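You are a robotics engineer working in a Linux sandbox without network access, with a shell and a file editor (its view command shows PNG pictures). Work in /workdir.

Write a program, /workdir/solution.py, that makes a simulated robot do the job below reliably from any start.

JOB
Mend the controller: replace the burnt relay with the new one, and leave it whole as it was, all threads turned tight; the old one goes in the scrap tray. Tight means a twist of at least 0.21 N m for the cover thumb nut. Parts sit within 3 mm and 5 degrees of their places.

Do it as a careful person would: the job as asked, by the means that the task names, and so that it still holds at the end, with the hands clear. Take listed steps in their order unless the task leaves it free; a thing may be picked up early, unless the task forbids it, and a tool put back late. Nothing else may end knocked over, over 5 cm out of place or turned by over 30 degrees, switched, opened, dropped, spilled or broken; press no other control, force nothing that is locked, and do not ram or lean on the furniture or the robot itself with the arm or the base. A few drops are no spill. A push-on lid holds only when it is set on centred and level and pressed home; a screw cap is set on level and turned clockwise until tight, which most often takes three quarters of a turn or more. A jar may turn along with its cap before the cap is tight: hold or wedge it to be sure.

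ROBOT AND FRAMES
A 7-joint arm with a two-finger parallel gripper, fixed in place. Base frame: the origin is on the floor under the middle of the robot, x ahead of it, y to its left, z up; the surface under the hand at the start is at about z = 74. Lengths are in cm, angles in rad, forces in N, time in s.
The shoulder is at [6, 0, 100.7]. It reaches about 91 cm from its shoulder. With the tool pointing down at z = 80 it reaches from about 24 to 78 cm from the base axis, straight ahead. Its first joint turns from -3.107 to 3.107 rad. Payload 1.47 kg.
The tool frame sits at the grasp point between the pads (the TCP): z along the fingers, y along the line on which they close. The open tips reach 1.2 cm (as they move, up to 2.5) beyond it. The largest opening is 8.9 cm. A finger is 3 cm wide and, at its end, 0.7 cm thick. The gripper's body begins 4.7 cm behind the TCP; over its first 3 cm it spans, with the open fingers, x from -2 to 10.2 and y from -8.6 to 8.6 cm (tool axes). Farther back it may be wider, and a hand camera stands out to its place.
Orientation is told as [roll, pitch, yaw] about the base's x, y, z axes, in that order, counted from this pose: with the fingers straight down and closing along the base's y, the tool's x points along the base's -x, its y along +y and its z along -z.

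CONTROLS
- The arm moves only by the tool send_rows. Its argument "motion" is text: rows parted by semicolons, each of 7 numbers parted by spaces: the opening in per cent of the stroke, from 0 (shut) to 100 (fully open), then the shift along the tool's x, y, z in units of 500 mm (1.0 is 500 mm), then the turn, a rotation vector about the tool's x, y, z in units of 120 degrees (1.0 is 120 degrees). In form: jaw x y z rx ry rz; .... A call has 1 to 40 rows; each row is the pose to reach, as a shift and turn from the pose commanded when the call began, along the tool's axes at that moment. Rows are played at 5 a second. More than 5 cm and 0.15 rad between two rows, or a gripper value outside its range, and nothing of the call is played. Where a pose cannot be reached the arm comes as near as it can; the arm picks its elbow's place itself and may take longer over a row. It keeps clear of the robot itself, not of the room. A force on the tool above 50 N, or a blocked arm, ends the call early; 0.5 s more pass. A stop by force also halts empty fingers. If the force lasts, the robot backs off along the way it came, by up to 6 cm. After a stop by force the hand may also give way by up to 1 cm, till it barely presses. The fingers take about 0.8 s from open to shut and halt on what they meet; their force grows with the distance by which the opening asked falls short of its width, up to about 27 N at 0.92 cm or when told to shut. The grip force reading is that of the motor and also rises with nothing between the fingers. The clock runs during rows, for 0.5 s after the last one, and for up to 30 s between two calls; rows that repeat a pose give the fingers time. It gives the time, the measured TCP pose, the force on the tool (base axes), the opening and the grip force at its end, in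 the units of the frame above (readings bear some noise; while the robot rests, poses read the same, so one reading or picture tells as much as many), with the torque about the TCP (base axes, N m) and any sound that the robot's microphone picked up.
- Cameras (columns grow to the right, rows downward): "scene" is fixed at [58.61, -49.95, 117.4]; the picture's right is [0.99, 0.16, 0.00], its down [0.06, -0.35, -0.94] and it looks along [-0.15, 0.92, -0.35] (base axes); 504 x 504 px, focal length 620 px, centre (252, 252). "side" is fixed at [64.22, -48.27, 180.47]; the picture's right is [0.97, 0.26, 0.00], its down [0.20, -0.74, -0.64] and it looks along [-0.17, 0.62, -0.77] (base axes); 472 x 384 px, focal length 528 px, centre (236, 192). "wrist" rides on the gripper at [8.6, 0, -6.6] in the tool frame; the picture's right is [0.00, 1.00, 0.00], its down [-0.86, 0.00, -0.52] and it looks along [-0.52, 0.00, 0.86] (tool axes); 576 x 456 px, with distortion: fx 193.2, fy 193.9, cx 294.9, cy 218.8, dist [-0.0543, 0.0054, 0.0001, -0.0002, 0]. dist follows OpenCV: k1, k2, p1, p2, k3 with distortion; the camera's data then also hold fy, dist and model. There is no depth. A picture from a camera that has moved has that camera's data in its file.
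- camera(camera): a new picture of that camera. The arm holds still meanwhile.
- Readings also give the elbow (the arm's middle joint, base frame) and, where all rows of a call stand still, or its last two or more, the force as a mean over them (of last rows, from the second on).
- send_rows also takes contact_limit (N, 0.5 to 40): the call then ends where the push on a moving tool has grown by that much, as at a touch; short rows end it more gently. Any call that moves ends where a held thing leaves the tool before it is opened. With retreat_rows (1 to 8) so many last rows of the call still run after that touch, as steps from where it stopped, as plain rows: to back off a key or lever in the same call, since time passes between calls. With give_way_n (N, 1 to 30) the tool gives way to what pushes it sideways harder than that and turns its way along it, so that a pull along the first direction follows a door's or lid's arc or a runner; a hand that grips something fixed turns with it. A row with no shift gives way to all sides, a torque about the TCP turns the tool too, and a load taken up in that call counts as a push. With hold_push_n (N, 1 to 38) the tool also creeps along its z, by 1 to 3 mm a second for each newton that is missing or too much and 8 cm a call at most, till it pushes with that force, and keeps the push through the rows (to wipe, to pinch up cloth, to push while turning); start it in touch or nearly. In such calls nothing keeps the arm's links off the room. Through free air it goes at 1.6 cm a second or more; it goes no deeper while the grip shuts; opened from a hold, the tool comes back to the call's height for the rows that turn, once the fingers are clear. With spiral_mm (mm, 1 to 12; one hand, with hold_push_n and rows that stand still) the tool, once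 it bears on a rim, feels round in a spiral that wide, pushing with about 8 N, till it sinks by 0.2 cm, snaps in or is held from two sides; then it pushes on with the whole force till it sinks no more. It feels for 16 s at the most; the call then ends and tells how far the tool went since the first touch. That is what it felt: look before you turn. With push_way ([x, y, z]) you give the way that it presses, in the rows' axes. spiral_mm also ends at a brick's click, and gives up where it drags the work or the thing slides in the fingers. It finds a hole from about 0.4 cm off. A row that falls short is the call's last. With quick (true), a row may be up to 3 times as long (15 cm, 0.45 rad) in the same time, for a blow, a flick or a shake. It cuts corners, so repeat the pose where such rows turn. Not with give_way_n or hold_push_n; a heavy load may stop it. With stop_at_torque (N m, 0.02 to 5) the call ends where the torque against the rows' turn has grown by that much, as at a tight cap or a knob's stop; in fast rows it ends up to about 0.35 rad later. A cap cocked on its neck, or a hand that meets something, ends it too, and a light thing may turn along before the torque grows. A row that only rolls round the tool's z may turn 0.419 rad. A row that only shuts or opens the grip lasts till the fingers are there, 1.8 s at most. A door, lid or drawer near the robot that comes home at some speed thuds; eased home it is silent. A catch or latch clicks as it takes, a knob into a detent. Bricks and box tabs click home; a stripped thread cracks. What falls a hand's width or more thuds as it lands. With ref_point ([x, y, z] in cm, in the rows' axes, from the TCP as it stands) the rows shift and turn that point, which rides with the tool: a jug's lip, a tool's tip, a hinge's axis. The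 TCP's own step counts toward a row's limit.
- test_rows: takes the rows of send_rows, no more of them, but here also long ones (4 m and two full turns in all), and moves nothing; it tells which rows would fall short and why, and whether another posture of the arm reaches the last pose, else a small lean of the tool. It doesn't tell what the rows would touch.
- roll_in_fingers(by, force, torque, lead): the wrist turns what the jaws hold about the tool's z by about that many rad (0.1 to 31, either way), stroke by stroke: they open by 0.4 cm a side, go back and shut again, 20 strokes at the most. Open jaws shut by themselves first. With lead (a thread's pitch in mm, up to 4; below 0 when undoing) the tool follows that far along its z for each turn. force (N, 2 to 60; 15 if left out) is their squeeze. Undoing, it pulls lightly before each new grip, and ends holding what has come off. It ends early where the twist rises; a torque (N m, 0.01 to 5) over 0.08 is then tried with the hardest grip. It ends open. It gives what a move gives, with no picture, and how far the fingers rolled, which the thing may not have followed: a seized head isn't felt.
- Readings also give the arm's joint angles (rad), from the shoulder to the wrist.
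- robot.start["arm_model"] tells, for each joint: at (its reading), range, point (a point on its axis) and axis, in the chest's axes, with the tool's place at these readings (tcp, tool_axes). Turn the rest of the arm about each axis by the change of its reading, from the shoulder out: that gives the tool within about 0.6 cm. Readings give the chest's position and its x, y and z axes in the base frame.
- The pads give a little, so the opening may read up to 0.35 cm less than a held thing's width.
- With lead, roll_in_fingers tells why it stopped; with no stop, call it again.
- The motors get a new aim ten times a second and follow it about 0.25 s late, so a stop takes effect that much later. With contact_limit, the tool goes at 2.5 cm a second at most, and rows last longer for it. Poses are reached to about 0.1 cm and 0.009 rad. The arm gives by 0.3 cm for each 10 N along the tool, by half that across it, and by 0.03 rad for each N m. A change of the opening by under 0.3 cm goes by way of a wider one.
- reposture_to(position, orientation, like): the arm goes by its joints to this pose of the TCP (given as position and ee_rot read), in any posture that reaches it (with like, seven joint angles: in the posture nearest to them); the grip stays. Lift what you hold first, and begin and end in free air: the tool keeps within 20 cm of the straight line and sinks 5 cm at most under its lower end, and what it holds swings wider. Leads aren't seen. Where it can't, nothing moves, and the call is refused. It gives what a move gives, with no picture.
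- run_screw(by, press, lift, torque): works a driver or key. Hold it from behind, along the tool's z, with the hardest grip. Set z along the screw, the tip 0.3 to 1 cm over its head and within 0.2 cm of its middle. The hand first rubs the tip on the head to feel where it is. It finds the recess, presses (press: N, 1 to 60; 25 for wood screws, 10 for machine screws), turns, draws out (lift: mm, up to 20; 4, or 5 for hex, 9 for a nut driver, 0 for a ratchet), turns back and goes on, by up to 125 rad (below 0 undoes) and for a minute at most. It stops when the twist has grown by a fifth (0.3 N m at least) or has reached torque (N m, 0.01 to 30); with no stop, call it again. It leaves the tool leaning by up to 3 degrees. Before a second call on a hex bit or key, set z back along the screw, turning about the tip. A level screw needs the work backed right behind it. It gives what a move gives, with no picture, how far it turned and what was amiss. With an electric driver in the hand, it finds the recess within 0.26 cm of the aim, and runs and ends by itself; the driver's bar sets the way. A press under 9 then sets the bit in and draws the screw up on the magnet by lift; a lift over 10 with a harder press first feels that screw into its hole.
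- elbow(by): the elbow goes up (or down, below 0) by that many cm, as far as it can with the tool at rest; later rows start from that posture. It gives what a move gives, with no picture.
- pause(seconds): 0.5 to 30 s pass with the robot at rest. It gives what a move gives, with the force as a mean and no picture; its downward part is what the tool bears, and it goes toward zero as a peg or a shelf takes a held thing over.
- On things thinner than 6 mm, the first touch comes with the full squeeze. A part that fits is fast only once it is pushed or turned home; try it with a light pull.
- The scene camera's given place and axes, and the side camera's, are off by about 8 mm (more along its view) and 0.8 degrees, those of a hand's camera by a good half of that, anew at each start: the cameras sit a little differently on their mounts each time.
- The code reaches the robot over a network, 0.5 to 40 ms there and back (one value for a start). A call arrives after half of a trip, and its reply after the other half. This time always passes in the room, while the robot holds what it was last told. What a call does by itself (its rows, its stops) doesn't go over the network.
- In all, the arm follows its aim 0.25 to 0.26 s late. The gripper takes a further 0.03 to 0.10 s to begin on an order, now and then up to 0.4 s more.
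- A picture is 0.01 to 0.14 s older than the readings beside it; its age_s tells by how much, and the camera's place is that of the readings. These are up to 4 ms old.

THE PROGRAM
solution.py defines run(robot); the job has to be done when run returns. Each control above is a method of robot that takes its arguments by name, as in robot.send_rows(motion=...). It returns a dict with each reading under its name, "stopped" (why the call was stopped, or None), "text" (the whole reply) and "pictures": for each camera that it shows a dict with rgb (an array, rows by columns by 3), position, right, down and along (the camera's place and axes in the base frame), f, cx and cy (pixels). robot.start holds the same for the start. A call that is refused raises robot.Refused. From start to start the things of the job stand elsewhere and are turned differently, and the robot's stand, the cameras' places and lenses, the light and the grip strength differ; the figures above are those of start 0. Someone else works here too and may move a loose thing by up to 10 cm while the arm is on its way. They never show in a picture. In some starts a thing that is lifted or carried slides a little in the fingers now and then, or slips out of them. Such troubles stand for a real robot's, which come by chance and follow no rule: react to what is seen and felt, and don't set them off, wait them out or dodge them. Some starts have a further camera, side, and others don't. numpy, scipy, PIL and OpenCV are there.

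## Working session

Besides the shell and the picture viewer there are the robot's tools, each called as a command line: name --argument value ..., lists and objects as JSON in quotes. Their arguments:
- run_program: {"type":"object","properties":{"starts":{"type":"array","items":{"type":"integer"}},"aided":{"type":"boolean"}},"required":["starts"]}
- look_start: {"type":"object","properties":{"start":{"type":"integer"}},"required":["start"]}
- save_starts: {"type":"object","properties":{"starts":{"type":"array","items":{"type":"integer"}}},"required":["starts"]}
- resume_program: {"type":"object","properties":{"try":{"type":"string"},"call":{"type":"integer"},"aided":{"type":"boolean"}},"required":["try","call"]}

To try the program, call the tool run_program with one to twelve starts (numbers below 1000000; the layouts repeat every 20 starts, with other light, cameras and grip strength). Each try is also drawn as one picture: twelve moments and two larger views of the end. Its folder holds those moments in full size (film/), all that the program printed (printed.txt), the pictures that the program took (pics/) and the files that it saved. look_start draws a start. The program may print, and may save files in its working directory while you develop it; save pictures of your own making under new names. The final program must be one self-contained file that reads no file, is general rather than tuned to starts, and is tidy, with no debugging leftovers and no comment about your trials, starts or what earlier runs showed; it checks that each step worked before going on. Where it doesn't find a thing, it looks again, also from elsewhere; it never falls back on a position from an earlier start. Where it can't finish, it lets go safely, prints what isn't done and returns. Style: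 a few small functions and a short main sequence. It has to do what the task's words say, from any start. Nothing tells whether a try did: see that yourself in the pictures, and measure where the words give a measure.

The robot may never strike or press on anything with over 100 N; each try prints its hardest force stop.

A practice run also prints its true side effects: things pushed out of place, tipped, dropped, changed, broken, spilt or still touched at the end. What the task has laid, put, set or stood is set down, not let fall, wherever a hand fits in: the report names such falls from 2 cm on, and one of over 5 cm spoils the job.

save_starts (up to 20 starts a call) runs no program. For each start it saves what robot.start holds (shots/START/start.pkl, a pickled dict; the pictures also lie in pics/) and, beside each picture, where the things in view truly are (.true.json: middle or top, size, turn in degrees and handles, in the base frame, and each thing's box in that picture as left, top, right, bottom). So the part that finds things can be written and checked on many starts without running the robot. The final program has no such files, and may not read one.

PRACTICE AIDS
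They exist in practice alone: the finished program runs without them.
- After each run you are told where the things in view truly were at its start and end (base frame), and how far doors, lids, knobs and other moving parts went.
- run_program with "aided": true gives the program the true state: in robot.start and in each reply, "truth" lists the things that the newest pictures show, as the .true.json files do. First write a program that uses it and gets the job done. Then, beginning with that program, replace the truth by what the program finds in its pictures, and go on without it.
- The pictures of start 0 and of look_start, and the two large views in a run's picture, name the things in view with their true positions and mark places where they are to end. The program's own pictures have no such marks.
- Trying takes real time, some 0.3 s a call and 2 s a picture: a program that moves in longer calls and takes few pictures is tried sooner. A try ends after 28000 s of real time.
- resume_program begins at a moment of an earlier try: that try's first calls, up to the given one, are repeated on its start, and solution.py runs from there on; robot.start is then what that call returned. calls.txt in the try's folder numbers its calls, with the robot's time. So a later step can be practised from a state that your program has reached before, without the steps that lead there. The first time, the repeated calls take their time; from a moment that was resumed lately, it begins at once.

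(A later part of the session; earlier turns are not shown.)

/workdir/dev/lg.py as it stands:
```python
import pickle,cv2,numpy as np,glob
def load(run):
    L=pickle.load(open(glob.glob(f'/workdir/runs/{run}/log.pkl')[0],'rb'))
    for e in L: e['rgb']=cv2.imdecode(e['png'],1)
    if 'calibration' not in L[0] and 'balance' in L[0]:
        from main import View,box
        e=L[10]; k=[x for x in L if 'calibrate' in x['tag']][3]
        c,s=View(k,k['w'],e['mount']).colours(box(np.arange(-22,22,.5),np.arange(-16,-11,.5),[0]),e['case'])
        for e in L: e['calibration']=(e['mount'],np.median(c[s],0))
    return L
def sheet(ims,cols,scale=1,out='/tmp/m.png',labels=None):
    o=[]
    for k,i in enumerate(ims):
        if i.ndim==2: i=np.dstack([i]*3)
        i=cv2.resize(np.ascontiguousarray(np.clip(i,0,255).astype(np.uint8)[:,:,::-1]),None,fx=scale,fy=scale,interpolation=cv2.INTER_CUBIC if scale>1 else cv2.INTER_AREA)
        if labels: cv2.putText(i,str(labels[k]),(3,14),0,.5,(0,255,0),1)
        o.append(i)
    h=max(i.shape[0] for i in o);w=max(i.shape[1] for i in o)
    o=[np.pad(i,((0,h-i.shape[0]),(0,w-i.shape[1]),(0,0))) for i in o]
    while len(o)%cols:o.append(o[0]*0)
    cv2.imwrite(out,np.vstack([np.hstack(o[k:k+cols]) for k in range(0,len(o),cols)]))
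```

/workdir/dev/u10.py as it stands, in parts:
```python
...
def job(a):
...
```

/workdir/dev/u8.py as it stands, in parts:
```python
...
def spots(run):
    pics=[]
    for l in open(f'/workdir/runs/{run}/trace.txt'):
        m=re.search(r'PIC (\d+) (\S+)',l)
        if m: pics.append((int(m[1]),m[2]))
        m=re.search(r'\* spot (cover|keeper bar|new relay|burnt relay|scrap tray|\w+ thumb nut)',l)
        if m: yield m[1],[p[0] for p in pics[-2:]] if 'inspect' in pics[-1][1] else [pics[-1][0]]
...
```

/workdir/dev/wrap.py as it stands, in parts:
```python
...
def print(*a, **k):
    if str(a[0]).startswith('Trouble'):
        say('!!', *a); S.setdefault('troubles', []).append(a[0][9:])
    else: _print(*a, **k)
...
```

```bash
cd /workdir/dev; sed -n 420,790p main.py
```

```text
    def fingers(self, opening):
        self.opening, self.holding = opening, 0
        self.play(np.zeros((2, 6)))

    def turn_to(self, target):
        """The turn about the vertical that keeps the wrist off its stops, and the upright wrist's angle after it."""
        now, wrist = (wrap(self.twist + azimuth(T) - heading(T)) for T in (self.tool, target))
        return wrap(azimuth(target) - azimuth(self.tool)) + now - wrist, wrist

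    def path(self, target, step, angle=.14):
        """Poses from here to the target. A leaning hand stands upright while it makes a wide turn."""
        turn = self.turn_to(target)[0]
        stops = [np.r_[T[:3, 3], heading(self.tool) + by, numbers(inv(upright(T)) @ T)[3:]] for T, by in ((self.tool, 0), (target, turn))]
        if abs(turn) > .3:
            stops[1:1] = [stop * [1, 1, 1, 1, 0, 0, 0] for stop in stops if norm(stop[4:]) > .2]
        legs = [np.linspace(a, b, int(max(norm((b - a)[:3]) / step, norm((b - a)[3:], 1) / angle)) + 2)[1:] for a, b in zip(stops, stops[1:])]
        return [pose(*p[:3], rz=p[3]) @ DOWN @ pose(0, 0, 0, *p[4:]) for p in np.concatenate([stops[:1]] + legs)]

    def move(self, target, step=3., **guard):
        """Goes straight towards the target and comes to rest; tells whether the guard ended the move."""
        path = self.path(target, step)
        for k in range(0, len(path) - 1, 20):
            rows = [numbers(inv(path[k]) @ T) for T in path[k + 1:k + 21]]
            stopped = self.play(rows + rows[-1:] * 2 * (k + 21 >= len(path)), **guard)
            if stopped or 'out of reach' in self.text:
                break
        return stopped

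    def rise(self, by, step=3., **guard):
        return self.move(pose(z=by) @ self.tool, step, **guard)

    def reaches(self, target):
        rows = [numbers(inv(self.tool) @ T) for T in self.path(target, 30, 1)[1:]]
        for before, row in zip(rows, rows[1:]):
            if before[3:] @ row[3:] < -2:       # the turn has passed half a circle
                row[3:] *= 1 - 2 * np.pi / norm(row[3:])
        return abs(self.turn_to(target)[1]) < 3.05 and 'every row is in reach' in self.robot.test_rows(motion=self.motion(rows))['text']

    def settle(self, target, lever=0.):
        """Creeps onto the target till a point that far from the tool is well within a millimetre."""
        for _ in range(6):
            error = numbers(inv(self.tool) @ target)
            if norm(error[:3]) > 2 or norm(error[3:]) > .1:
                raise Retry('the hand does not get there')
            if norm(error[:2]) + lever * abs(error[5]) < .06 + .002 * lever and norm(error[3:5]) < .012:
                return
            self.play([.7 * error] * 3)

    def roll(self, wrist, pitch=0., rate=.41, **guard):
        """Turns the wrist to this angle, clockwise from above as it grows, following a thread of this pitch."""
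        angles = np.linspace(0, wrist - self.wrist, int(abs(wrist - self.wrist) / rate) + 2)[1:]
        return self.play([[0, 0, pitch * a / (2 * np.pi), 0, 0, a] for a in angles], **guard)

    def regrip(self, wrist):
        """Lets go of a nut on its thread, turns the hand to this angle and grips again."""
        self.fingers(3.7)
        self.roll(wrist)
        self.fingers(0)

    def comes_off(self):
        """Pulls lightly at what is in the fingers; if it holds, the hand goes back."""
        height = self.tool[2, 3]
        if self.rise(.8, .2, contact_limit=4):
            self.rise(height - self.tool[2, 3])
            return False
        return True


# ---------------------------------------------------------------- the bench: where things are, and handling them

class Bench:
    def __init__(self, robot):
        self.robot, self.arm = robot, Arm(robot)
        self.calibration = ()                       # of the hand's camera: its mount and the table's grey
        self.case, self.slot = pose(z=TABLE), None  # the controller's pose, and the burnt relay's x in it
        self.where, self.fitted = {}, set()         # the parts' poses, and the parts that are in their seats
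        self.clutter = None                         # the points of the table that are not bare
        self.part, self.held = None, None           # the part that was taken, and its pose in the tool's frame
        self.failed, self.misses = [], 0            # the grips that came to nothing, and how many did in a row

    def at(self, *place, **turn):
        """A pose told in the frame of the controller's case."""
        return self.case @ pose(*place, **turn)

    def middle(self, part, T):
        """The place of a part's middle in the case's frame."""
        return moved(inv(self.case) @ T, part.solid.mean(0))

    def in_case(self, part):
        return gaps(SHELL, [self.middle(part, self.where[part])])[0] < .01 and part not in LONG

    def others(self, part):
        return [(T, other.corners) for other, T in self.where.items() if other is not part]

    def picture(self):
        return self.robot.camera(camera='wrist')['pictures']['wrist']

    def look(self, place=None):
        """A view of the hand's camera: from here, or from as near to this pose of the tool as is well in reach."""
        if place is not None:
            if self.arm.twisted() and not self.arm.holding:
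                self.unwind()
            self.travel(pose(*place[:2, 3] * min(0, 71 / norm(place[:2, 3]) - 1)) @ place)
        return View(self.picture(), self.arm.width, *self.calibration)

    def look_from(self, x, y, z=21, facing=-QUARTER):
        """A picture with the camera over this place of the case's frame and the tool at this height."""
        return self.look(self.at(x, y, z, rz=facing) @ DOWN @ pose(-LENS[0, 3]))

    def travel(self, target):
        """Up, across, and down as far towards the target as is clear of everything on the table."""
        arm, points = self.arm, hand_points(self.arm.width)
        if arm.holding:
            points = np.r_[points, moved(self.held, self.part.corners)]
        tops = [moved(T, corners)[:, 2].max() for T, corners in self.others(arm.holding and self.part)]
        spare = 2.4 if arm.holding and self.part is not BAR else 1.2        # a held part may slide down
        safe = max(tops + [self.case[2, 3] + STUD_TOP]) + spare - min((points @ T[2, :3]).min() for T in (arm.tool, upright(target), target))
        if arm.tool[2, 3] < safe - .4:
            arm.rise(safe - arm.tool[2, 3], 2)
        arm.move(pose(z=max(0, safe - target[2, 3])) @ target, 2.5 if arm.holding else 4)

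    def unwind(self):
        """Brings the elbow up, and the arm back to its plain posture if it has twisted itself."""
        self.arm.note(self.robot.elbow(by=20))
        if self.arm.twisted():
            self.arm.rise(self.case[2, 3] + 33 - self.arm.tool[2, 3])
            x, y, z = self.at(0, -10, 33)[:3, 3]
            like = [np.arctan2(y, x), 0, 0, 2, 0, 2, 0]
            self.arm.note(self.robot.reposture_to(position=[x, y, z], orientation=[0, 0, wrap(like[0] + np.pi)], like=like))

    def crowding(self, points, part):
        """How much these points would crowd the things around the part."""
        relays = [BODY + [x, 0, RELAY_Z] for x in SLOT_XS if x != self.slot]
        local = moved(inv(self.case), points)
        room = [gaps(block, local).min() for block in WALLS + FIXTURES + relays + BACKDROP]
        room = np.array(room + [gaps(block, moved(inv(T), points)).min() for T, block in self.others(part) + self.failed])
        return sum(.5 * (1.5 - room).clip(0) ** 2 + 8 * (1 - room / .35).clip(0))

    def cramped(self, tool, width, part):
        """How cramped the hand is in this pose, with its fingers round the part; a wall in its sight line counts too."""
        eye, tip = moved(inv(self.case) @ tool, [LENS[:3, 3], [0, 0, TIP]])
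        return self.crowding(moved(tool, hand_points(width + 1.6)), part) + any(behind(wall, eye, tip[None])[0] for wall in WALLS)

    def choose(self, options, part):
        """Of options (tool pose, width, cost), the one in reach that leaves the hand the most room."""
        def cost(option):
            tool, width, extra = option[:3]
            turn, wrist = np.abs(self.arm.turn_to(tool))
            outwards = tool[:2, 2] @ tool[:2, 3] / norm(tool[:2, 3])        # the wrist leans best to the side
            return self.cramped(tool, width, part) + extra + 2 * abs(outwards - .15) + .03 * (turn + wrist) + max(0, wrist - 2.6)
        for option in sorted(options, key=cost):
            if self.arm.reaches(option[0]):
                return option
        raise Retry(f'the {part.name} is out of reach')

    def grips(self, part, T, lean=0.):
        """The options for taking a part that lies at T; a leaning hand leans towards the part's top end."""
        middle, size = part.hold

        def grip(y, z, along=0., aside=0., depth=2.4):
            axes = np.transpose([np.cross(y, z), y, z])
            half = abs(z @ T[:3, :3]) @ size / 2
            placed = pose(*moved(T, middle), *Rotation.from_matrix(axes).as_rotvec())
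            return placed @ pose(along + 1.5 * (part is BAR), aside, min(depth - min(half, 2.5), half - .17) - TIP)

        if not part.turns:
            for angle, along in itertools.product(np.arange(36) * np.pi / 18, (0, .9)):
                yield grip(self.at(rz=angle)[:3, 1], DOWN[:3, 2], along), size[0] + 1.2 * (abs(T[2, 2]) < .7), along
            return
        alongs = size.max() * np.array([0, .17, -.17, .33, -.33])
        shifts = box([0], [0], [2.4]) if part in self.fitted else box(alongs, (0, .45, -.45), (2.4, 1.3))
        for across, sign in itertools.product((1,) if part in LONG else (0, 1, 2), (1, -1)):
            y = sign * T[:3, across]
            z = -T[:3, 2] * np.sign(T[2, 2]) if part is COVER else y * y[2] - [0, 0, 1]
            if part is BAR:                     # too narrow for its roll to be seen
                z = T[:3, 0] * T[2, 0] - [0, 0, 1]
                y = sign * np.cross(T[:3, 0], z) / norm(z)
            if abs(y[2]) > .72:
                continue
            tool = grip(y, z / norm(z))
            if lean and across < 2 and tool[:3, 0] @ T[:3, 2] < .5:
                yield pose(z=self.case[2, 3] + 3 - tool[2, 3]) @ tool @ pose(-2.2, ry=lean), size[across], 0
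            for shift in () if lean else shifts:
                oddness = .4 * abs(across - 1) + 2 * abs(y[2]) + 1.2 * sum(shift != shifts[0]) + 3 * abs(shift[0]) / size.max()
                yield grip(y, z / norm(z), *shift), size[across], oddness

    def plausible(self, part, T, view, flat):
        """Whether the part could be there and in sight, and not be mistaken for another thing."""
        x, y, z = middle = self.middle(part, T)
        over_case = gaps(SHELL[:, :2], middle[None, :2])[0] < (12 if part in LONG else .5)
        if not (abs(x) < 50 and -22 < y < (20 if part is TRAY or abs(x) > 32 else 11.5) and -1 < z < (12 if over_case else 4.5)):
            return False
        if part in LONG:
            return part is COVER or T[:3, 0] @ self.case[:3, 0] > -.05     # the bar's ends look alike
        rivals = {HOLDER} if part is BURNT else set() if part.turns else {*PARKING, HOLDER} - {part}
        if any(gaps(other.solid, [moved(inv(S) @ self.case, middle)])[0] < 1 for other, S in self.where.items() if other in rivals):
            return False
        if not over_case:
            return not behind(SHELL, moved(inv(self.case), view.pose[:3, 3]), middle[None])[0]
        if not part.turns:
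            return z > RIM
        return not flat and self.slot is not None and all(norm([x - slot, y]) > 2.5 for slot in SLOT_XS if slot != self.slot)

    def spot(self, part, views, known=()):
        """The part's pose in these views, or None. It is taken to lie flat unless it clearly does not."""
        def search(look, heights, slack, known):
            levels = self.case[2, 3] + np.array(heights)
            return detect(look, views, levels, lambda T: self.plausible(part, T, views[-1], look is part), slack, known)

        flat, margin = search(part, [0] if part.turns else [0, LID], FLAT, [T for T in known if abs(T[2, :3]).max() > .9999])
        if margin > .1:
            return flat
        if part.turns:
            rests = [pose(0, 0, 0, *turn * (1 if part.rests[1:] else .17)) for turn in TUMBLES]
            askew, better = search(replace(part, rests=rests, turns=min(part.turns, 2)), np.arange(0, 8, 1.5), LOOSE, known)
        else:
            askew, better = search(DIM_NUT, [0, LID], FLAT, []) if flat is None else (None, -1)
        return askew if better > margin + .1 else flat

    def inspect(self, part):
        """Two pictures of the part from close by: from its side and over its grip, or from within the case's walls."""
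        if self.in_case(part):
            x, y, _ = self.middle(part, self.where[part])
            self.arm.opening = 5
            return [self.look_from(max(x - 4, -12), .6 * y, 13, 0), self.look_from(.9 * x, min(y + 5, 7), 13)]
        grip, width, _ = self.choose(self.grips(part, self.where[part]), part)
        hover = pose(z=6) @ upright(grip)
        aside = max((hover @ pose(-5, y) for y in (7, -7)), key=lambda S: norm((S - self.at(y=20))[:2, 3]))
        self.arm.opening = max(width + 1.6, 5)
        return [self.look(aside), self.look(hover)]

    def measure_case(self):
        """Measures the case's pose anew; the parts that are fitted go with it."""
        shape, before = SHUT_CASE if COVER in self.fitted else CASE, self.case
        views = [self.look_from(-6, 0, 17, 0), self.look_from(0, 3, 17)]
        for spread in ([0], [-8, -4, 0, 4, 8]):
            fits = [refine(shape, self.at(*shift), views, FLAT, 2.5) for shift in box(spread, spread, [0])]
            case, score = max(fits, key=lambda found: found[1])
            if score > shape.good:
                self.case = case
                self.where.update({part: case @ inv(before) @ self.where[part] for part in self.fitted})
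                return views
        raise Retry('the case is not to be seen')

    def find(self, part):
        """Looks for the part where it was last, then from all over the bench, and measures it from close by."""
        if part in self.fitted:
            self.measure_case()
            return self.where[part]
        last = self.where.get(part)
        near = moved(inv(self.case), last[:3, 3])[:2] if last is not None else (26, 3)
        lookouts = sorted(LOOKOUTS, key=lambda place: norm(np.subtract(place, near)))
        known = [last] * (last is not None)
        sightings = (self.spot(part, [self.look_from(x, y, 21, facing)], known) for facing in (-QUARTER, 0) for x, y in lookouts)
        for T in itertools.chain(known, sightings):
            for _ in range(3):
                if T is None:
                    break
                self.where[part] = T
                views = self.inspect(part)
                seen = self.spot(part, views, [T])
                if seen is not None and norm((seen - T)[:2, 3]) < 3:
                    self.where[part] = seen
                    return seen
                T = self.spot(part, [self.look()]) if seen is None else seen
        raise Retry(f'the {part.name} is not to be seen')

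    def grasp(self, part, lean=0.):
        """Finds the part, puts the open fingers round it and shuts them."""
        if self.misses >= 2 and part not in self.fitted:
            self.drag(part)
        arm, T = self.arm, self.find(part)
        grip, width, _ = self.choose(self.grips(part, T, lean), part)
        arm.opening = width + 1.6
        self.failed.append((grip, box([-1, 1], [-arm.opening / 2, arm.opening / 2], [1, 3])))
        self.misses += 1
        self.travel(grip)
        arm.settle(pose(z=arm.tool[2, 3] - grip[2, 3]) @ grip)
        if arm.move(grip, .6, contact_limit=4):
            depth = TIP - moved(inv(grip) @ T, part.solid)[:, 2].min()
            if arm.tool[2, 3] + .15 - grip[2, 3] > .55 * depth:
                raise Retry(f'something is in the way of the {part.name}')
            grip = pose(z=arm.tool[2, 3] + .15 - grip[2, 3]) @ grip
            arm.rise(.15)
        arm.settle(grip, 10 * (part in LONG))
        if part not in self.fitted and not self.in_case(part):
            seen, score = refine(part.look(T), T, [self.look()], FLAT * [1, 1, 0, 0, 0, .02], .4)
            if score < .6 * part.good or part.apart(seen, T) > .5:
                raise Retry(f'the {part.name} has moved')
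        arm.fingers(0)
        least = width if T[2, 2] > .98 else np.ptp(part.solid, axis=0).min()
        if arm.width < least - .35 or arm.width > width + (.35 if T[2, 2] > .98 else 1.3):
            raise Retry(f'the fingers missed the {part.name}')
        self.failed, self.misses, held = self.failed[:-1], 0, inv(arm.tool) @ T
        x, y, z = moved(held, part.hold[0])
        square = tilt(held[:3, abs(held[1, :3]).argmax()], [0, 1, 0]) * bool(part.turns)   # as the fingers have turned it
        self.held = pose(x, 0, z, *square) @ pose(-x, -y, -z) @ held
        if part.look(T) is DIM_NUT:
            self.held = pose(x, 0, z) @ LIES[1 if arm.width < 2 else 2] @ pose(z=-.7)

    def drag(self, part):
        """Presses on a part that the fingers get no hold of, and drags it to where they have more room."""
        arm, T, options = self.arm, self.find(part), []
        self.misses, points = 0, moved(T, box(*np.linspace(part.solid.min(0), part.solid.max(0), 5).T))
        top = pose(*points[points[:, 2] > points[:, 2].max() - .8].mean(0) + [0, 0, TIP], rz=heading(self.case))
        for angle in np.arange(8) * QUARTER / 2:
            way = self.at(rz=angle)[:3, 0]
            cost = min(self.cramped(tool, width, part) + extra for tool, width, extra in self.grips(part, pose(*2.5 * way) @ T))
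            cost += self.crowding(points + way, part) + self.crowding(points + 2.5 * way, part)
            options += [(top @ pose(rz=k * QUARTER) @ DOWN, -1.6, cost, way) for k in range(4)]
        tool, _, _, way = self.choose(options, part)
        arm.fingers(0)
        self.travel(tool)
        if arm.move(pose(z=-1.5) @ tool, .6, contact_limit=3):
            arm.play(np.outer(np.linspace(0, 2.5, 11), [*way @ arm.tool[:3, :3], 0, 0, 0]), hold_push_n=4, give_way_n=8)
        self.let_go()

    def lift(self, part):
        """Lifts the part that is in the fingers off its place."""
        self.arm.holding, self.part = self.arm.width, part
        self.fitted.discard(part)
        if self.arm.rise(2.5, .5, contact_limit=30):
            self.arm.fingers(self.arm.width + 1.6)
            raise Retry(f'the {part.name} is caught')

    def take(self, part, lean=0.):
        self.grasp(part, lean)
        self.lift(part)

    def has_slid(self):
        """Looks how the part sits in the fingers, and tells whether that has changed."""
        part, tool, view = self.part, self.arm.tool, self.look()
        long, look, before = part in LONG, part if part.turns else DIM_NUT, tool @ self.held
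        clear = long or part is RELAY           # of the dark parts only a slide along the fingers can be seen
        slack = np.array([1, .1, 1, .005, .2, .02] if clear else [.01, .1, 1, .005, .005, .005])
        slides = box((0, -2.5, 2.5, -5, 5) if long else [0], (0, .7, 1.4), (0, -.25, .25) if clear else [0])
        kept, score = refine(look, before, [view], slack * [.03, .3, .03, 1, .02, 1], .15, tool)
        fits = [refine(look, tool @ pose(x, 0, z, ry=turn) @ self.held, [view], slack, 1.5 if long else .6, tool) for x, z, turn in slides]
        slid, better = max(fits, key=lambda found: found[1])
        self.scores = score, better
        if better > max(score + .15, look.good):
            kept = slid
        elif clear and score < .33:
            raise Retry(f'the {part.name} has swung round in the fingers')
        if long or part.apart(kept, before) > .25:
            self.held = inv(tool) @ kept
        return part.apart(kept, before) > .25

    def carry(self, targets):
        """Brings the held part over the handiest of these poses, and gives that pose."""
        for _ in range(3):
            target = self.choose([(T @ inv(self.held), self.arm.width, 0) for T in targets], self.part)[0] @ self.held
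            self.travel(target @ inv(self.held))
            if not self.has_slid():
                break
        return target

    def lower(self, target, beyond=.8):
        """Lowers the held part onto the target till it touches; gives how far above the target it then is."""
        arm, goal = self.arm, target @ inv(self.held)
        if not arm.move(pose(z=2.8) @ goal, .6, contact_limit=4):
            arm.settle(pose(z=2.8) @ goal, 10 * (self.part in LONG))
            arm.rise(goal[2, 3] - beyond - arm.tool[2, 3], .25, contact_limit=3.5)
        return (arm.tool - goal)[2, 3]

    def release(self, target):
        self.where[self.part] = target
        self.let_go()
        self.part = None

    def put(self, targets):
```

```bash
cd /workdir/dev; sed -n 790,1110p main.py
```

```text
    def put(self, targets):
        """Sets the held part down by touch, in the handiest of these poses."""
        for _ in range(3):
            target = self.carry(targets)
            if self.lower(target, 2) < 2:
                return self.release(target)
            self.arm.rise(3, .5)
        raise Retry(f'the {self.part.name} does not go down')

    def seat(self, targets, push):
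        """Lowers the held part into its seat, and feels for the way in if it is held up."""
        arm = self.arm
        for _ in range(4):
            target = self.carry(targets)
            if self.lower(target) < .3:
                return self.release(target)
            self.has_slid()
            *aside, height = (arm.tool @ self.held - target)[:3, 3]
            if norm(aside) < .5 and height < 2.3:
                arm.play(np.zeros((3, 6)), hold_push_n=push, spiral_mm=4)
                if norm((arm.tool @ self.held - target)[:3, 3]) < .5 or 'snap' in arm.text:
                    return self.release(target)
            if arm.rise(3, .5, contact_limit=12):       # it has jammed: pulling on would drag the case along
                self.release(arm.tool @ self.held)
                break
        raise Retry(f'the {self.part.name} does not go into its seat')

    def let_go(self):
        """Opens the fingers and lifts them clear."""
        self.arm.fingers(self.arm.opening or self.arm.width + 1.4)
        self.arm.rise(3, .6)
        self.travel(self.arm.tool)

    def confirm(self, part, target):
        """Whether the part is seen at the target; if it is not at once, it is searched for."""
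        seen, score = refine(part, target, [self.look()], FLAT, .4)
        if score < part.good or part.apart(seen, target) > .3:
            seen = self.find(part)
        self.where[part] = seen
        return part.apart(seen, target) < .45

    def free_place(self, part):
        """A bare piece of table for the part, as near to its parking place as there is one."""
        size = np.ptp(part.corners, axis=0) / 2 + (1 if part in LONG else 2.5)
        patch = box(*(np.linspace(-s, s, int(2 * s) + 1) for s in size[:2]), [0])
        for shift in sorted(box(range(-16, 17), range(-8, 9), [0]), key=norm):
            place = self.at(*shift[:2] + PARKING[part])
            room = min(gaps(block, moved(inv(T) @ place, patch)).min() for T, block in self.others(part))
            if room > 1 and gaps(patch, moved(inv(place), self.clutter)).min() > .5:
                return place
        raise Retry(f'there is no room for the {part.name}')

    def lay_aside(self):
        """Sets the held part down on the table."""
        place = self.free_place(self.part)
        self.put([place] if self.part in LONG else resting(self.part, DOWN @ self.held, place))


# ---------------------------------------------------------------- the steps of the job

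def find_controller(bench):
    """Finds the controller with the fixed cameras, else with the hand's, and calibrates that one on it."""
    arm, cameras = bench.arm, bench.robot.start['pictures']
    arm.rise(max(0, TABLE + 31 - arm.tool[2, 3]))

    def views():
        yield from (View(bench.robot.camera(camera=name)['pictures'][name]) for name in cameras if name != 'wrist')
        for azimuth in (.8, .2, -.4, 1.4, -1):
            arm.move(pose(rz=azimuth) @ pose(48, 0, TABLE + 33, rz=np.pi) @ DOWN)
            yield bench.look()

    def in_reach(T):
        return 25 < norm(T[:2, 3]) < 85 and abs(T[2, 3] - TABLE) < 4

    for view in views():
        rough = detect(ROUGHLY, [view], [TABLE], in_reach, LOOSE)[0]
        if rough is not None:
            arm.move(pose(*rough[:2, 3], TABLE, rz=heading(rough)) @ pose(0, -8, 31, rz=-QUARTER) @ DOWN)
            near = detect(ROUGHLY, [bench.look()], [TABLE], in_reach, LOOSE)[0]
            if near is not None:
                return calibrate(bench, pose(*near[:2, 3], TABLE, rz=heading(near)))
    raise Retry('the controller is not to be seen')


def calibrate(bench, case):
    bench.case, pictures, mount = case, [], np.eye(4)
    for x, y, z, facing, lean in ((-8, -7, 20, -1, 0), (8, -7, 20, -1, 0), (5, 0, 17, 0, -.25), (4, -4, 24, 0, .2), (2, 0, 16, -2, .45)):
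        bench.travel(bench.at(x, y, z, rz=facing * QUARTER) @ DOWN @ pose(ry=lean))
        pictures.append(bench.picture())
    for part, reach in ((replace(CONTROLLER, patches=CONTROLLER.patches[:2]), 2), (CONTROLLER, .2)):
        views = [View(picture, bench.arm.width, mount) for picture in pictures]
        case, score, correction = fit(part, case, views, np.array([1, 1, 1, 0, 0, .05]), reach, lens_slack=np.repeat([.5, .01], 3))
        mount = mount @ correction
    if score < CONTROLLER.good:
        raise Retry('the pictures of the controller disagree')
    colours, seen = views[3].colours(box(np.arange(-22, 22, .5), np.arange(-16, -11, .5), [0]), case)
    bench.case, bench.calibration = case, (mount, np.median(colours[seen], 0))
    bench.where = {COVER: bench.at(z=RIM), BAR: bench.at(z=BAR_Z)}
    bench.where.update({nut: bench.at(side * STUD_X, 0, LID) for side, nut in NUTS.items()})
    bench.fitted = set(bench.where)


def survey(bench):
    """Maps the bare table, and notes where the new relay and the scrap tray are."""
    views = [bench.look_from(x, y, 24) for x, y in LOOKOUTS[:3]]
    grid = np.mgrid[-55:56, -28:14, 0:1].transpose(1, 2, 3, 0)[:, :, 0]
    bare = np.zeros(grid.shape[:2], np.uint8)
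    for view in views:
        colours, seen = view.colours(grid.reshape(-1, 3), bench.case)
        grey = (np.ptp(colours, axis=1) < .3 * colours.max(1) + 8) & (colours.max(1) < 1.6 * np.median(colours[seen]))
        bare |= (grey & seen).reshape(bare.shape)
    bench.clutter = moved(bench.case, grid[cv2.morphologyEx(bare, cv2.MORPH_CLOSE, np.ones((2, 2))) == 0])
    for part, view in itertools.product((TRAY, RELAY, HOLDER), views[::-1]):
        T = None if part in bench.where else bench.spot(part, [view])
        if T is not None:
            bench.where[part] = T


def unscrew(bench, nut):
    """Turns a nut, stroke by stroke, till it comes off its stud."""
    arm = bench.arm
    bench.grasp(nut)
    arm.regrip(STROKE)
    arm.roll(STROKE - .2, PITCH, rate=.1)
    for stroke in range(16):
        arm.roll(-STROKE, PITCH)
        if stroke >= 5 and arm.comes_off():
            return bench.lift(nut)
        arm.regrip(STROKE)
    raise Retry(f'the {nut.name} does not come off')


def take_off(bench, part):
    """Takes a part off the controller and lays it on the table."""
    if part in bench.fitted and not part.turns:
        unscrew(bench, part)
    else:
        bench.take(part)
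    bench.lay_aside()
    bench.confirm(part, bench.where[part])
    if moved(inv(bench.case) @ bench.where[part], part.corners)[:, 2].max() > np.ptp(part.corners[:, 2]) + 1:
        raise Retry(f'the {part.name} does not lie on the table')


def scrap(bench):
    """Pulls the relay that is not blue, and sets it down in the scrap tray."""
    if bench.slot is None:
        view = bench.measure_case()[0]
        tops = [view.colours(box([x - .8, x, x + .8], [-1, 0, 1], [RELAY_Z + 5]), bench.case)[0].mean(0) for x in SLOT_XS]
        bench.slot = SLOT_XS[np.argmin([(top[2] - top[0]) / top.sum() for top in tops])]
        bench.where[BURNT] = bench.at(bench.slot, 0, RELAY_Z)
        bench.fitted.add(BURNT)
    tray = bench.find(TRAY)
    bench.take(BURNT)
    for _ in range(4):
        targets = resting(BURNT, DOWN @ bench.held, tray @ pose(z=.4))
        bench.carry(targets)
        seen, score = refine(TRAY, tray, [bench.look()], FLAT, 1.5)
        if score > .7 * TRAY.good and TRAY.apart(seen, tray) < 1.5:
            break
        tray = bench.find(TRAY)
    bench.put(targets)
    bench.confirm(BURNT, bench.where[BURNT])
    if gaps(TUB * [.85, .85, 1.3], moved(inv(bench.find(TRAY)) @ bench.where[BURNT], [BODY.mean(0)]))[0] > 0:
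        raise Retry('the burnt relay is not in the tray')


def stand_up(bench):
    """Gives the held relay a quarter turn towards standing on its pins, where a leaning hand has room."""
    place = bench.free_place(RELAY)
    options = [(*grip, T) for T in resting(RELAY, DOWN @ bench.held, place) for grip in bench.grips(RELAY, T, LEAN)]
    bench.put([bench.choose(options, RELAY)[3]])
    bench.take(RELAY, LEAN)
    bench.put(resting(RELAY, DOWN @ pose(ry=LEAN - QUARTER) @ bench.held, place))


def take_squarely(bench, part):
    """Takes a part; till it stands upright in the middle of the fingers, it is set down and taken again."""
    for _ in range(6):
        bench.take(part)
        up, aside = -bench.held[2, :3], moved(bench.held, part.hold[0])[0] - 1.5 * (part is BAR)
        if up[2] > .99 and abs(aside) < (1 if part.turns else .3):
            return
        if part is RELAY and up[2] < .5 and abs(up).max() > .95:
            stand_up(bench)
        else:
            bench.lay_aside()
    raise Retry(f'the {part.name} does not sit well in the fingers')


def plug_in(bench):
    """Plugs the new relay into the empty socket and presses it home with the fingertips."""
    arm = bench.arm
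    bench.measure_case()
    take_squarely(bench, RELAY)
    bench.seat([bench.at(bench.slot, 0, RELAY_Z, rz=turn) for turn in (0, np.pi)], 20)
    arm.fingers(1)
    home = pose(*bench.at(bench.slot, 0, RELAY_Z + 5 + TIP)[:3, 3], rz=heading(arm.tool)) @ DOWN
    arm.move(pose(z=2) @ home)
    arm.rise(-3, .2, contact_limit=14)
    height = arm.tool[2, 3] - home[2, 3]
    arm.rise(5)
    if abs(height) > .4:
        raise Retry('the new relay is not home')
    bench.fitted.add(RELAY)


def put_back(bench, part, height):
    """Puts the bar or the cover back over the studs."""
    bench.measure_case()
    take_squarely(bench, part)
    bench.seat([bench.at(z=height)], 8)
    if not bench.confirm(part, bench.where[part]):
        raise Retry(f'the {part.name} does not sit in its place')
    bench.fitted.add(part)


def start_nut(bench, side):
    """Sets a nut on its stud and turns it till the thread holds it."""
    arm, nut = bench.arm, NUTS[side]
    bench.measure_case()
    stud, score = refine(STUD, bench.at(side * STUD_X, 0, STUD_TOP), [bench.look_from(side * STUD_X, 0, 14)], FLAT, .3)
    if score < STUD.good:
        stud = bench.at(side * STUD_X, 0, STUD_TOP)
    take_squarely(bench, nut)
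    held = bench.held
    for tries in range(4):
        bench.carry(resting(nut, DOWN @ held, stud))
        if nut.apart(held, bench.held) > .25:
            raise Retry(f'the {nut.name} has slid in the fingers')
        arm.roll(-STROKE)
        bench.lower(pose(*stud[:3, 3], rz=heading(arm.tool)) @ DOWN @ pose(*-bench.held[:3, 3]) @ bench.held)
        if tries:
            arm.play(np.zeros((3, 6)), hold_push_n=4, spiral_mm=3)
        arm.rise(-.1)
        arm.roll(STROKE, PITCH, stop_at_torque=.12)
        if not arm.comes_off():
            bench.where[nut], bench.part = pose(*stud[:2, 3], (arm.tool @ bench.held)[2, 3]), None
            return bench.fitted.add(nut)
    raise Retry(f'the {nut.name} does not take the thread')


def screw_on(bench, side):
    """Screws a nut down onto the cover and turns it tight."""
    arm, nut = bench.arm, NUTS[side]
    if nut in bench.fitted:
        bench.grasp(nut)
    else:
        start_nut(bench, side)
    for _ in range(14):
        arm.regrip(-STROKE)
        if arm.roll(STROKE, PITCH, stop_at_torque=.12):
            break
    arm.note(bench.robot.roll_in_fingers(by=6, lead=1, torque=.3))
    tight, seated = 'twist' in arm.text, bench.at(side * STUD_X, 0, LID)
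    bench.let_go()
    bench.fitted.discard(nut)
    down = bench.confirm(nut, seated)
    if norm((bench.where[nut] - seated)[:2, 3]) < .8:
        bench.fitted.add(nut)
    if not (tight and down):
        raise Retry(f'the {nut.name} is not tight on the cover')


def recover(bench):
    """Sets down whatever is still held, on the spot if it will not go to its parking place, and brings the hand up."""
    arm = bench.arm
    for set_down in (bench.lay_aside, bench.lay_aside, lambda: arm.rise(-25, .5, contact_limit=4)):
        if arm.holding:
            tried(bench, set_down)
    if bench.part:                              # it will be sought under the hand first
        T = arm.tool @ bench.held
        bench.where[bench.part], bench.part = pose(z=bench.case[2, 3] - moved(T, bench.part.corners)[:, 2].min()) @ T, None
    bench.let_go()
    arm.rise(max(0, bench.case[2, 3] + 21 - arm.tool[2, 3]))


def tried(bench, action):
    """Runs an action, and tells whether it went without trouble."""
    try:
        action()
        return True
    except (Retry, bench.robot.Refused) as trouble:
        print(f'Trouble: {trouble}')
        return False


def attempt(bench, step, *args):
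    """Runs a step till it works, 14 times at the most."""
    bench.failed = []
    for _ in range(14):
        tried(bench, bench.unwind)
        if tried(bench, lambda: step(bench, *args)):
            return True
        tried(bench, lambda: recover(bench))
    return False


STEPS = [('find the controller', find_controller),
         ('look over the table', survey),
         ('take off the right nut', take_off, NUTS[1]),
         ('take off the left nut', take_off, NUTS[-1]),
         ('take off the cover', take_off, COVER),
         ('take out the keeper bar', take_off, BAR),
         ('put the burnt relay in the scrap tray', scrap),
         ('plug in the new relay', plug_in),
         ('put the keeper bar back', put_back, BAR, BAR_Z),
         ('put the cover back', put_back, COVER, RIM),
         ('screw on the right nut', screw_on, 1),
         ('screw on the left nut', screw_on, -1)]


def run(robot):
    bench = Bench(robot)
    for k, (_, *step) in enumerate(STEPS):
        if not attempt(bench, *step):
            print('Not done:', '; '.join(name for name, *_ in STEPS[k:]))
            return
    bench.arm.rise(10)
    print('The controller is mended.')
```

```bash
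cd /workdir/dev; cat wrap.py; echo ------; cat show.py; echo ------; cat u10.py; echo -----; cat drops.py
```

```text
# ================================================================ DEV WRAPPER
import pickle, time, traceback, sys
np.set_printoptions(precision=2, suppress=True, linewidth=200)
_print = print
def print(*a, **k):
    if str(a[0]).startswith('Trouble'):
        say('!!', *a); S.setdefault('troubles', []).append(a[0][9:])
    else: _print(*a, **k)
TRACE = open('trace.txt', 'w'); LOG = []; S = dict(truth={}, t=0, bench=None)
NAMES = {'cover': 'controller cover', 'keeper bar': 'keeper bar', 'new relay': 'relay', 'burnt relay': 'burnt relay', 'scrap tray': 'scrap tray',
         'wooden holder': 'holder', 'right thumb nut': 'cover thumb nut', 'left thumb nut': 'cover thumb nut'}
HALF = {'holder': 1.1, 'controller cover': 1.35, 'keeper bar': .4, 'relay': 2.5, 'burnt relay': 2.5, 'scrap tray': .4, 'cover thumb nut': .7}
SKIP = ('mean force','t','position','ee_rot','ft_force','moment','gripper_width','finger_force','joint angles','elbow','chest position','chest axes',"joints allow a turn about the tool's z of")
def say(*a): print(f"{S['t']:7.1f}", *a, file=TRACE, flush=True)
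def loc(T): return numbers(inv(S['bench'].case) @ T) if S['bench'] else numbers(T)
def versus(part, T):
    name = NAMES.get(part.name); ts = [t for t in S['truth'] if t['name'] == name]
    if T is None or not ts: return 'none' if T is None else 'no truth'
    c = moved(T, [0, 0, HALF[name]]) - [0, 0, S['bench'].case[2, 3] - 74]
    t = min(ts, key=lambda t: norm(c - t.get('centre', t.get('top'))))
    e = S['bench'].case[:3, :3].T @ (c - t.get('centre', t.get('top')))
    return f"ERR {e} yaw {(np.degrees(np.arctan2(T[1, 0], T[0, 0])) - t['yaw'] + 90) % 180 - 90:.1f} tilt {np.degrees(np.arccos(np.clip(T[2, 2], -1, 1))):.0f}/{t.get('tilt')}"
def inject(r, kw):
    b = S['bench']
    if S.get('drop') is None or not b.arm.holding: return
    rows = kw['motion'].split('; '); p = np.array([[0, 0, 0]] + [[float(x) * 50 for x in row.split()[1:4]] for row in rows])
    gone = norm(np.diff(p, axis=0), axis=1).cumsum()
    if gone[-1] <= S['drop']:
        S['drop'] -= gone[-1]; return
    k = int(np.argmax(gone > S['drop'])); S['drop'] = None; w = (b.arm.holding + 1.2) / .089
    say('!! INJECTED DROP', b.part.name, loc(b.arm.tool @ pose(*p[k + 1]))[:3])
    r.send_rows(**dict(kw, motion='; '.join(rows[:k] + [f'{w} ' + row.split(' ', 1)[1] for row in rows[k:]])))
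    r.send_rows(motion=f'{w} 0 0 -.04 0 0 0; {w} 0 0 -.08 0 0 0')
    return r.send_rows(motion='0 0 0 0 0 0 0; 0 0 0 0 0 0 0')
def redrop(bench, part):
    arm, rng = bench.arm, S['rng']
    if part is BURNT and bench.slot is None:
        bench.slot = 0; bench.where[BURNT] = bench.at(0, 0, RELAY_Z); bench.fitted.add(BURNT)
    bench.take(part)
    say('!! TAKEN', part.name)
    home = {COVER: bench.at(z=RIM), BAR: bench.at(z=BAR_Z), NUTS[1]: bench.at(STUD_X, 0, LID), NUTS[-1]: bench.at(-STUD_X, 0, LID)}.get(part, bench.at(z=RELAY_Z + 2.5 * (bench.held[2, 2] > -.9)))
    away = bench.where[TRAY] if part is BURNT else bench.free_place(part)
    def hover(place):
        if part in LONG and abs(bench.held[2, 2]) > .9: ts = [place @ pose(z=.8, rx=np.pi) if bench.held[2, 2] > 0 else place]
        else: ts = resting(part, DOWN @ bench.held, place)
        return bench.choose([(T @ inv(bench.held), arm.width, 0) for T in ts], part)[0]
    ends = [home, away] if rng.random() < .65 else [away, home]
    goal = hover(ends[0]); bench.travel(goal); arm.move(pose(z=2.8) @ goal, .6, contact_limit=4)
    S['drop'] = rng.uniform(0, 24) + (ends[0] is away) * (15 if part in LONG else 8)
    try:
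        for k in range(1, 9): bench.travel(hover(ends[k % 2]))
    except Retry as e:
        S['drop'] = None
        if 'slipped' not in str(e): raise
        recover(bench)
class Spy:
    def __init__(s, r): s.r, s.start, s.Refused = r, r.start, r.Refused
    def __getattr__(s, name):
        def call(**kw):
            if time.time() - S['t0'] > CAP: raise SystemExit('cap')
            d = inject(s.r, kw) if name == 'send_rows' else None
            d = d or getattr(s.r, name)(**kw)
            if 'truth' in d: S['truth'] = d['truth']
            who = [f.name for f in traceback.extract_stack()[:-1] if f.name not in ('call', 'wrapped', 'run', '<module>', 'attempt', 'play', '<genexpr>', 'picture', 'tried', '<lambda>')]
            who = who[who.index('_job') + 1:] if '_job' in who else who
            if name == 'camera':
                c = dict(d['pictures'][kw['camera']]); b = S['bench']
                c['png'] = cv2.imencode('.png', np.ascontiguousarray(c.pop('rgb')))[1]
                LOG.append(dict(c, tag='>'.join(who), cam=kw['camera'], p=b.arm.tool[:3, 3], R=b.arm.tool[:3, :3], w=b.arm.width, truth=S['truth'], t=S['t'],
                                case=b.case, calibration=b.calibration, held=b.held, part=b.part and b.part.name, slot=b.slot, where={p.name: T for p, T in b.where.items()}))
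                say('   PIC', len(LOG) - 1, '>'.join(who))
            elif name == 'test_rows':
                if 'every row is in reach' not in d['text']: say('   test_rows', d['text'][:150].replace('\n', ' '))
            else:
                S['t'] = d['t']; T = pose(*d['position'], *Rotation.from_euler('xyz', d['ee_rot']).as_rotvec())
                say('  ', '>'.join(who[1:]), name if name != 'send_rows' else '', {k: v for k, v in kw.items() if k != 'motion'} or '', loc(T), 'F', d['ft_force'], 'Mz', d['moment'][2], 'w', d['gripper_width'], 'q', np.array(d['joint angles'])[[2, 4, 5, 6]],
                    [l[:90] for l in d['text'].split('\n') if l.split(':')[0] not in SKIP] or '')
            return d
        return call
def hook(cls, name, after):
    f = getattr(cls, name)
    def wrapped(self, *a, **k):
        t0 = time.process_time()
        try: r = f(self, *a, **k)
        except Retry as e:
            say('!!', name, e); raise
        say('*', name, after(self, r, *a), f'cpu {time.process_time() - t0:.1f}')
        return r
    setattr(cls, name, wrapped)
def case_err(b):
    ts = [t for t in S['truth'] if t['name'] == 'kiln controller']
    return ts and f"ERR {b.case[:3, 3] - ts[0]['centre'] + [0, 0, 4.2]} yaw {np.degrees(heading(b.case)) - ts[0]['yaw']:.2f}"
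hook(Bench, 'spot', lambda b, r, part, *a: f"{part.name} {None if r is None else loc(r)} {versus(part, r)}")
hook(Bench, 'find', lambda b, r, part: f"{part.name} {loc(r)} {versus(part, r)}")
hook(Bench, 'measure_case', lambda b, r: case_err(b))
hook(Bench, 'has_slid', lambda b, r: f"{r} {np.array(b.scores)} {b.part.name} held {numbers(inv(DOWN) @ b.held)} {versus(b.part, b.arm.tool @ b.held)}")
hook(Bench, 'confirm', lambda b, r, part, T: f"{r} {part.name} {loc(b.where[part])} {versus(part, b.where[part])}")
hook(Bench, 'free_place', lambda b, r, part: f"{part.name} {loc(r)}")
hook(Bench, 'lower', lambda b, r, *a: round(r, 2))
hook(Bench, 'grasp', lambda b, r, part, *a: f"{part.name} held {numbers(inv(DOWN) @ b.held)}")
_init = Bench.__init__
def init(self, robot): _init(self, robot); S['bench'] = self
Bench.__init__ = init
_attempt, _run = attempt, run
def attempt(bench, step, *args):
    say('=====', step.__name__, [getattr(a, 'name', a) for a in args], case_err(bench))
    def _job(): return _attempt(bench, step, *args)
    ok = _job()
    say('=====', 'OK' if ok else 'FAILED')
    if not ok: print('FAILED', step.__name__, [getattr(a, 'name', a) for a in args], round(S['t']))
    return ok
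def run(robot):
    t0 = S['t0'] = time.time(); S['rng'] = np.random.default_rng(int(abs(sum(robot.start['position'])) * 1000 + robot.start['pictures']['wrist']['rgb'].sum()))
    for part, at in ((RELAY, 7), (BURNT, 6), (BAR, 6), (COVER, 5), (NUTS[1], 3)):
        if DROPS.get(part.name):
            STEPS[at:at] = [('drop', redrop, part)] * DROPS[part.name] + [('again', take_off, part)] * (part not in (RELAY, BURNT))
    try: _run(Spy(robot))
    except SystemExit: print('CAP')
    finally:
        b = S['bench']; pickle.dump(LOG, open('log.pkl', 'wb')); np.save('clutter.npy', moved(inv(b.case), b.clutter) if b.clutter is not None else [])
        print('sim', S['t'], 'wall', round(time.time() - t0), 'pics', len(LOG), {k[:40]: S['troubles'].count(k) for k in dict.fromkeys(S.get('troubles', []))})
------
import sys
from u2 import *
def view(e): return View(e,e['w'],*e['calibration'])
def pics(specs,cols=4,scale=.8,gamma=.8):
    ims=[];lab=[]
    for run,idx in specs:
        L=load(run)
        for i in idx: ims.append(255*(L[i]['rgb']/255)**gamma); lab.append(f"{run[4:]} {i} {L[i]['tag'][-32:]}")
    sheet(ims,cols,scale,labels=lab)
PARTS={p.name:p for p in (COVER,HOLDER,BAR,RELAY,BURNT,TRAY,*NUTS.values())}
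def mock(e):
    b=Bench.__new__(Bench); b.case,b.slot,b.failed,b.fitted=e['case'],e['slot'],[],set(); b.where={PARTS[k]:T for k,T in e['where'].items()}; b.where.setdefault(HOLDER,b.at(23.5,-8.5)); return b
def crop(v,part,T,c,r=90,sc=2):
    u=v.pixels(np.array([c],float),np.eye(4))[0].clip(0,[575,455]).astype(int)*sc; r*=sc
    v2=View.__new__(View); v2.__dict__.update(v.__dict__); v2.rgb=255*(v.rgb.clip(0)/255)**.65
    return np.pad(draw(v2,part,T,sc=sc),((r,r),(r,r),(0,0)))[u[1]:u[1]+2*r,u[0]:u[0]+2*r]
------
# re-evaluates spot() on the pictures after injected drops
from u8 import *
from multiprocessing import Pool
def job(a):
    run,name,idx=a; L=load(run); out=[]
    for ii in idx:
        e=L[ii[-1]]; b=mock(e); V=[view(L[i]) for i in ii]; part=PARTS[name]; t0=time.time()
        T=b.spot(part,V,[b.where[part]]); tn,h=NAMES[name]
        c=moved(T,[0,0,h]) if T is not None else e['p']; t=tr(e,tn,c)
        if T is None: r='None' if t else '-'
        elif t is None: r='FALSE'
        else: r='%.1f/%d'%(norm(c-t['centre']),abs(np.degrees(np.arccos(T[2,2].clip(-1,1)))-t['tilt']))
        out.append(f'{ii[-1]}{"*"*(len(ii)>1)}:{r}')
    return run[4:]+' '+' '.join(out)
if __name__=='__main__':
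    name,limit=sys.argv[1],int(sys.argv[2]); jobs=[]
    for run in sys.argv[3:]:
        idx=[i for n,i in spots(run) if n==name][:limit]
        if idx: jobs.append((run,name,idx))
    for r in Pool(2).imap(job,jobs): print(r,flush=True)
-----
# for each injected drop: where it was let go, where it lay, and whether it was taken again
from show import *
from u8 import NAMES
import re
def drops(run):
    L=load(run); lines=open(f'/workdir/runs/{run}/trace.txt').read().split('\n'); out=[]
    for k,l in enumerate(lines):
        m=re.search(r'([\d.]+) !! INJECTED DROP (.*) \[(.*)\]',l)
        if not m: continue
        t0=float(m[1]); name=m[2]; tries=0; res='?'; t1=1e9
        for l2 in lines[k+1:]:
            if 'FAILED' in l2: res='FAIL'; t1=float(l2.split()[0]); break
            if '>lift>' in l2 and 'left the' not in l2: res='ok'; t1=float(l2.split()[0]); break
            tries+='!! grasp' in l2
        idx=[i for i,e in enumerate(L) if t0<e['t']<t1]
        ts=[(tr(L[i],NAMES[name][0],moved(L[i]['case'],[0,-9,2])) if name!='new relay' else ([t for t in L[i]['truth'] if t['name']=='relay' and abs(abs(moved(inv(L[i]['case']),t['centre'])[0])-6.2)+abs(moved(inv(L[i]['case']),t['centre'])[1])>.3]+[None])[0],L[i]) for i in idx]
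        ts=[x for x in ts if x[0]]
        out.append(dict(run=run,name=name,at=np.array(m[3].split(),float),res=res,tries=tries,idx=idx,dt=t1-t0,truth=ts[0][0] if ts else None,p=moved(inv(ts[0][1]['case']),ts[0][0]['centre']) if ts else None))
    return out
if __name__=='__main__':
    for run in sys.argv[1:]:
        for d in drops(run): print(run[9:],d['name'],d['at'].round().astype(int),'->',None if d['p'] is None else (d['p'].round(1),d['truth']['tilt']),d['res'],d['tries'],round(min(d['dt'],9999)),d['idx'][:1])
```

```bash
cd /workdir/dev; export OMP_NUM_THREADS=1; cat u8.py; cat u2.py; cat > a.py <<'E'
from u10 import *
for run in ('017_start16',):
    idx=[i for n,i in spots(run) if n=='new relay'][:14]
    print(job((run,'new relay',idx)))
E
python a.py 2>&1 | tail -20
```

```text
# re-evaluates every logged spot() against truth
from show import *
NAMES={'cover':('controller cover',1.35),'keeper bar':('keeper bar',.4),'new relay':('relay',2.5),'burnt relay':('burnt relay',2.5),'scrap tray':('scrap tray',.4),'right thumb nut':('cover thumb nut',.7),'left thumb nut':('cover thumb nut',.7)}
import re
def spots(run):
    pics=[]
    for l in open(f'/workdir/runs/{run}/trace.txt'):
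        m=re.search(r'PIC (\d+) (\S+)',l)
        if m: pics.append((int(m[1]),m[2]))
        m=re.search(r'\* spot (cover|keeper bar|new relay|burnt relay|scrap tray|\w+ thumb nut)',l)
        if m: yield m[1],[p[0] for p in pics[-2:]] if 'inspect' in pics[-1][1] else [pics[-1][0]]
def check(run,only=None,limit=99,verbose=False):
    L=load(run); out=[]; seen=set()
    for name,idx in spots(run):
        if only and only not in name or (name,tuple(idx)) in seen or sum(o[0]==name for o in out)>=limit: continue
        seen.add((name,tuple(idx)))
        e=L[idx[-1]]; b=mock(e); V=[view(L[i]) for i in idx]; part=PARTS[name]; t0=time.time()
        T=b.spot(part,V,[b.where[part]]*(len(idx)>1) if part in b.where else ()); dt=time.time()-t0
        tn,h=NAMES[name]
        if T is None: out.append((name,run,idx,None,0,0,dt,T)); continue
        c=moved(T,[0,0,h]); t=tr(e,tn,c); look=part.look(T) if hasattr(part,'look') else part
        out.append((name,run,idx,norm(c-t.get('centre',t.get('top'))) if t else 99,refine(look,T,V,FLAT*.01,.2)[1],np.mean([v.stands_out(look,T) for v in V]),dt,T))
    return out
if __name__=='__main__':
    from multiprocessing import Pool
    from functools import partial
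    res=sum(Pool(2).map(partial(check,only=sys.argv[1].strip('-') or None,limit=int(sys.argv[2])),sys.argv[3:]),[])
    for name in NAMES:
        r=[x for x in res if x[0]==name]; ok=np.array([x[3:7] for x in r if x[3] is not None and x[3]<.6])
        if len(ok): print(name,len(ok),'err',ok[:,0].max().round(2),'score',np.percentile(ok[:,1],[0,50]).round(2),'out',np.percentile(ok[:,2],[0,50]).round(2),'t',ok[:,3].max().round(1))
        bad=[f"{x[1][4:]}{x[2]} {x[3] and round(x[3],1)}" for x in r if x[3] is None and len(x[2])>1 or x[3] is not None and x[3]>=.6]
        if bad: print('   BAD',name,bad)
import pickle,time,json,glob,sys
import numpy as np
from main import *
from lg import *
np.set_printoptions(precision=3,suppress=True,linewidth=170)
STARTS=[0,2,3,4,5,7,8,9,11,13,16,18]
def tr(e,name,near=None):
    c=[t for t in e['truth'] if t['name']==name]
    if not c: return None
    return c[0] if near is None else min(c,key=lambda t:norm(np.array(t.get('centre',t.get('top')))-near))
def draw(v,shape,T,im=None,sc=2):
    if im is None:
        im=v.rgb.copy(); im[v.clear==0]=im[v.clear==0]*.7+[0,50,50]
        im=cv2.resize(im,None,fx=sc,fy=sc,interpolation=cv2.INTER_CUBIC)
    if shape is not None and T is not None:
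        for u in v.outline(shape,T)[1]: cv2.circle(im,tuple(int(x) for x in ((u+.5)*sc-.5)*8),8,(0,255,0),-1,cv2.LINE_8,3)
    return im
def tool(e):
    T=np.eye(4); T[:3,:3]=e['R']; T[:3,3]=e['p']; return T
if __name__=='__main__':
  M={}
  for s in STARTS:
    L=load(f'009_start{s}'); t=tr(L[0],'controller cover')
    T0=pose(*t['centre'][:2],74,0,0,np.radians(t['yaw']))
    t0=time.time()
    case=detect(CONTROLLER,[View(L[0],L[0]['w'])],[TABLE],lambda T: abs(T[2, 3] - TABLE) < 4)
    print(numbers(inv(T0)@case),round(time.time()-t0,2),end=' ')
    case=pose(*case[:2,3],TABLE,rz=heading(case))
    mount = np.eye(4)
    for part, reach in ((replace(CONTROLLER, patches=CONTROLLER.patches[:2]), 2), (CONTROLLER, .2)):
        views = [View(e, e['w'], mount) for e in L[:4]]
        case, score, correction = fit(part, case, views, np.array([1, 1, 1, 0, 0, .05]), reach, lens_slack=np.repeat([.5, .01], 3))
        mount = mount @ correction
    colours, seen = views[0].colours(box(np.arange(-22, 22, .5), np.arange(-16, -11, .5), [0]), case)
    grey = np.median(colours[seen], 0)
    M[s]=(mount,case,grey.mean()/grey)
    print(s,numbers(inv(T0)@case)[[0,1,2,5]],round(score,2),grey,round(time.time()-t0,2))
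  pickle.dump(M,open('mounts.pkl','wb'))
       [0.98, 0.85, 0.8 ]]), array([ 0.,  1., -1.,  0.]))], solid=array([[-1.37, -1.67,  0.83],
       [-1.37, -1.67,  4.97],
       [-1.37,  1.67,  0.83],
       [-1.37,  1.67,  4.97],
       [ 1.37, -1.67,  0.83],
       [ 1.37, -1.67,  4.97],
       [ 1.37,  1.67,  0.83],
       [ 1.37,  1.67,  4.97]]), marks=<function hues.<locals>.<lambda> at 0x7f6b2c9579c0>, rests=(array([[1., 0., 0., 0.],
       [0., 1., 0., 0.],
       [0., 0., 1., 0.],
       [0., 0., 0., 1.]]), array([[ 1.,  0.,  0.,  0.],
       [ 0.,  0., -1.,  0.],
       [ 0.,  1.,  0.,  0.],
       [ 0.,  0.,  0.,  1.]]), array([[ 0.,  0.,  1.,  0.],
       [ 0.,  1.,  0.,  0.],
       [-1.,  0.,  0.,  0.],
       [ 0.,  0.,  0.,  1.]]), array([[ 1.,  0.,  0.,  0.],
       [ 0., -1., -0.,  0.],
       [ 0.,  0., -1.,  0.],
       [ 0.,  0.,  0.,  1.]])), turns=8, lit=True, good=0.55)
```

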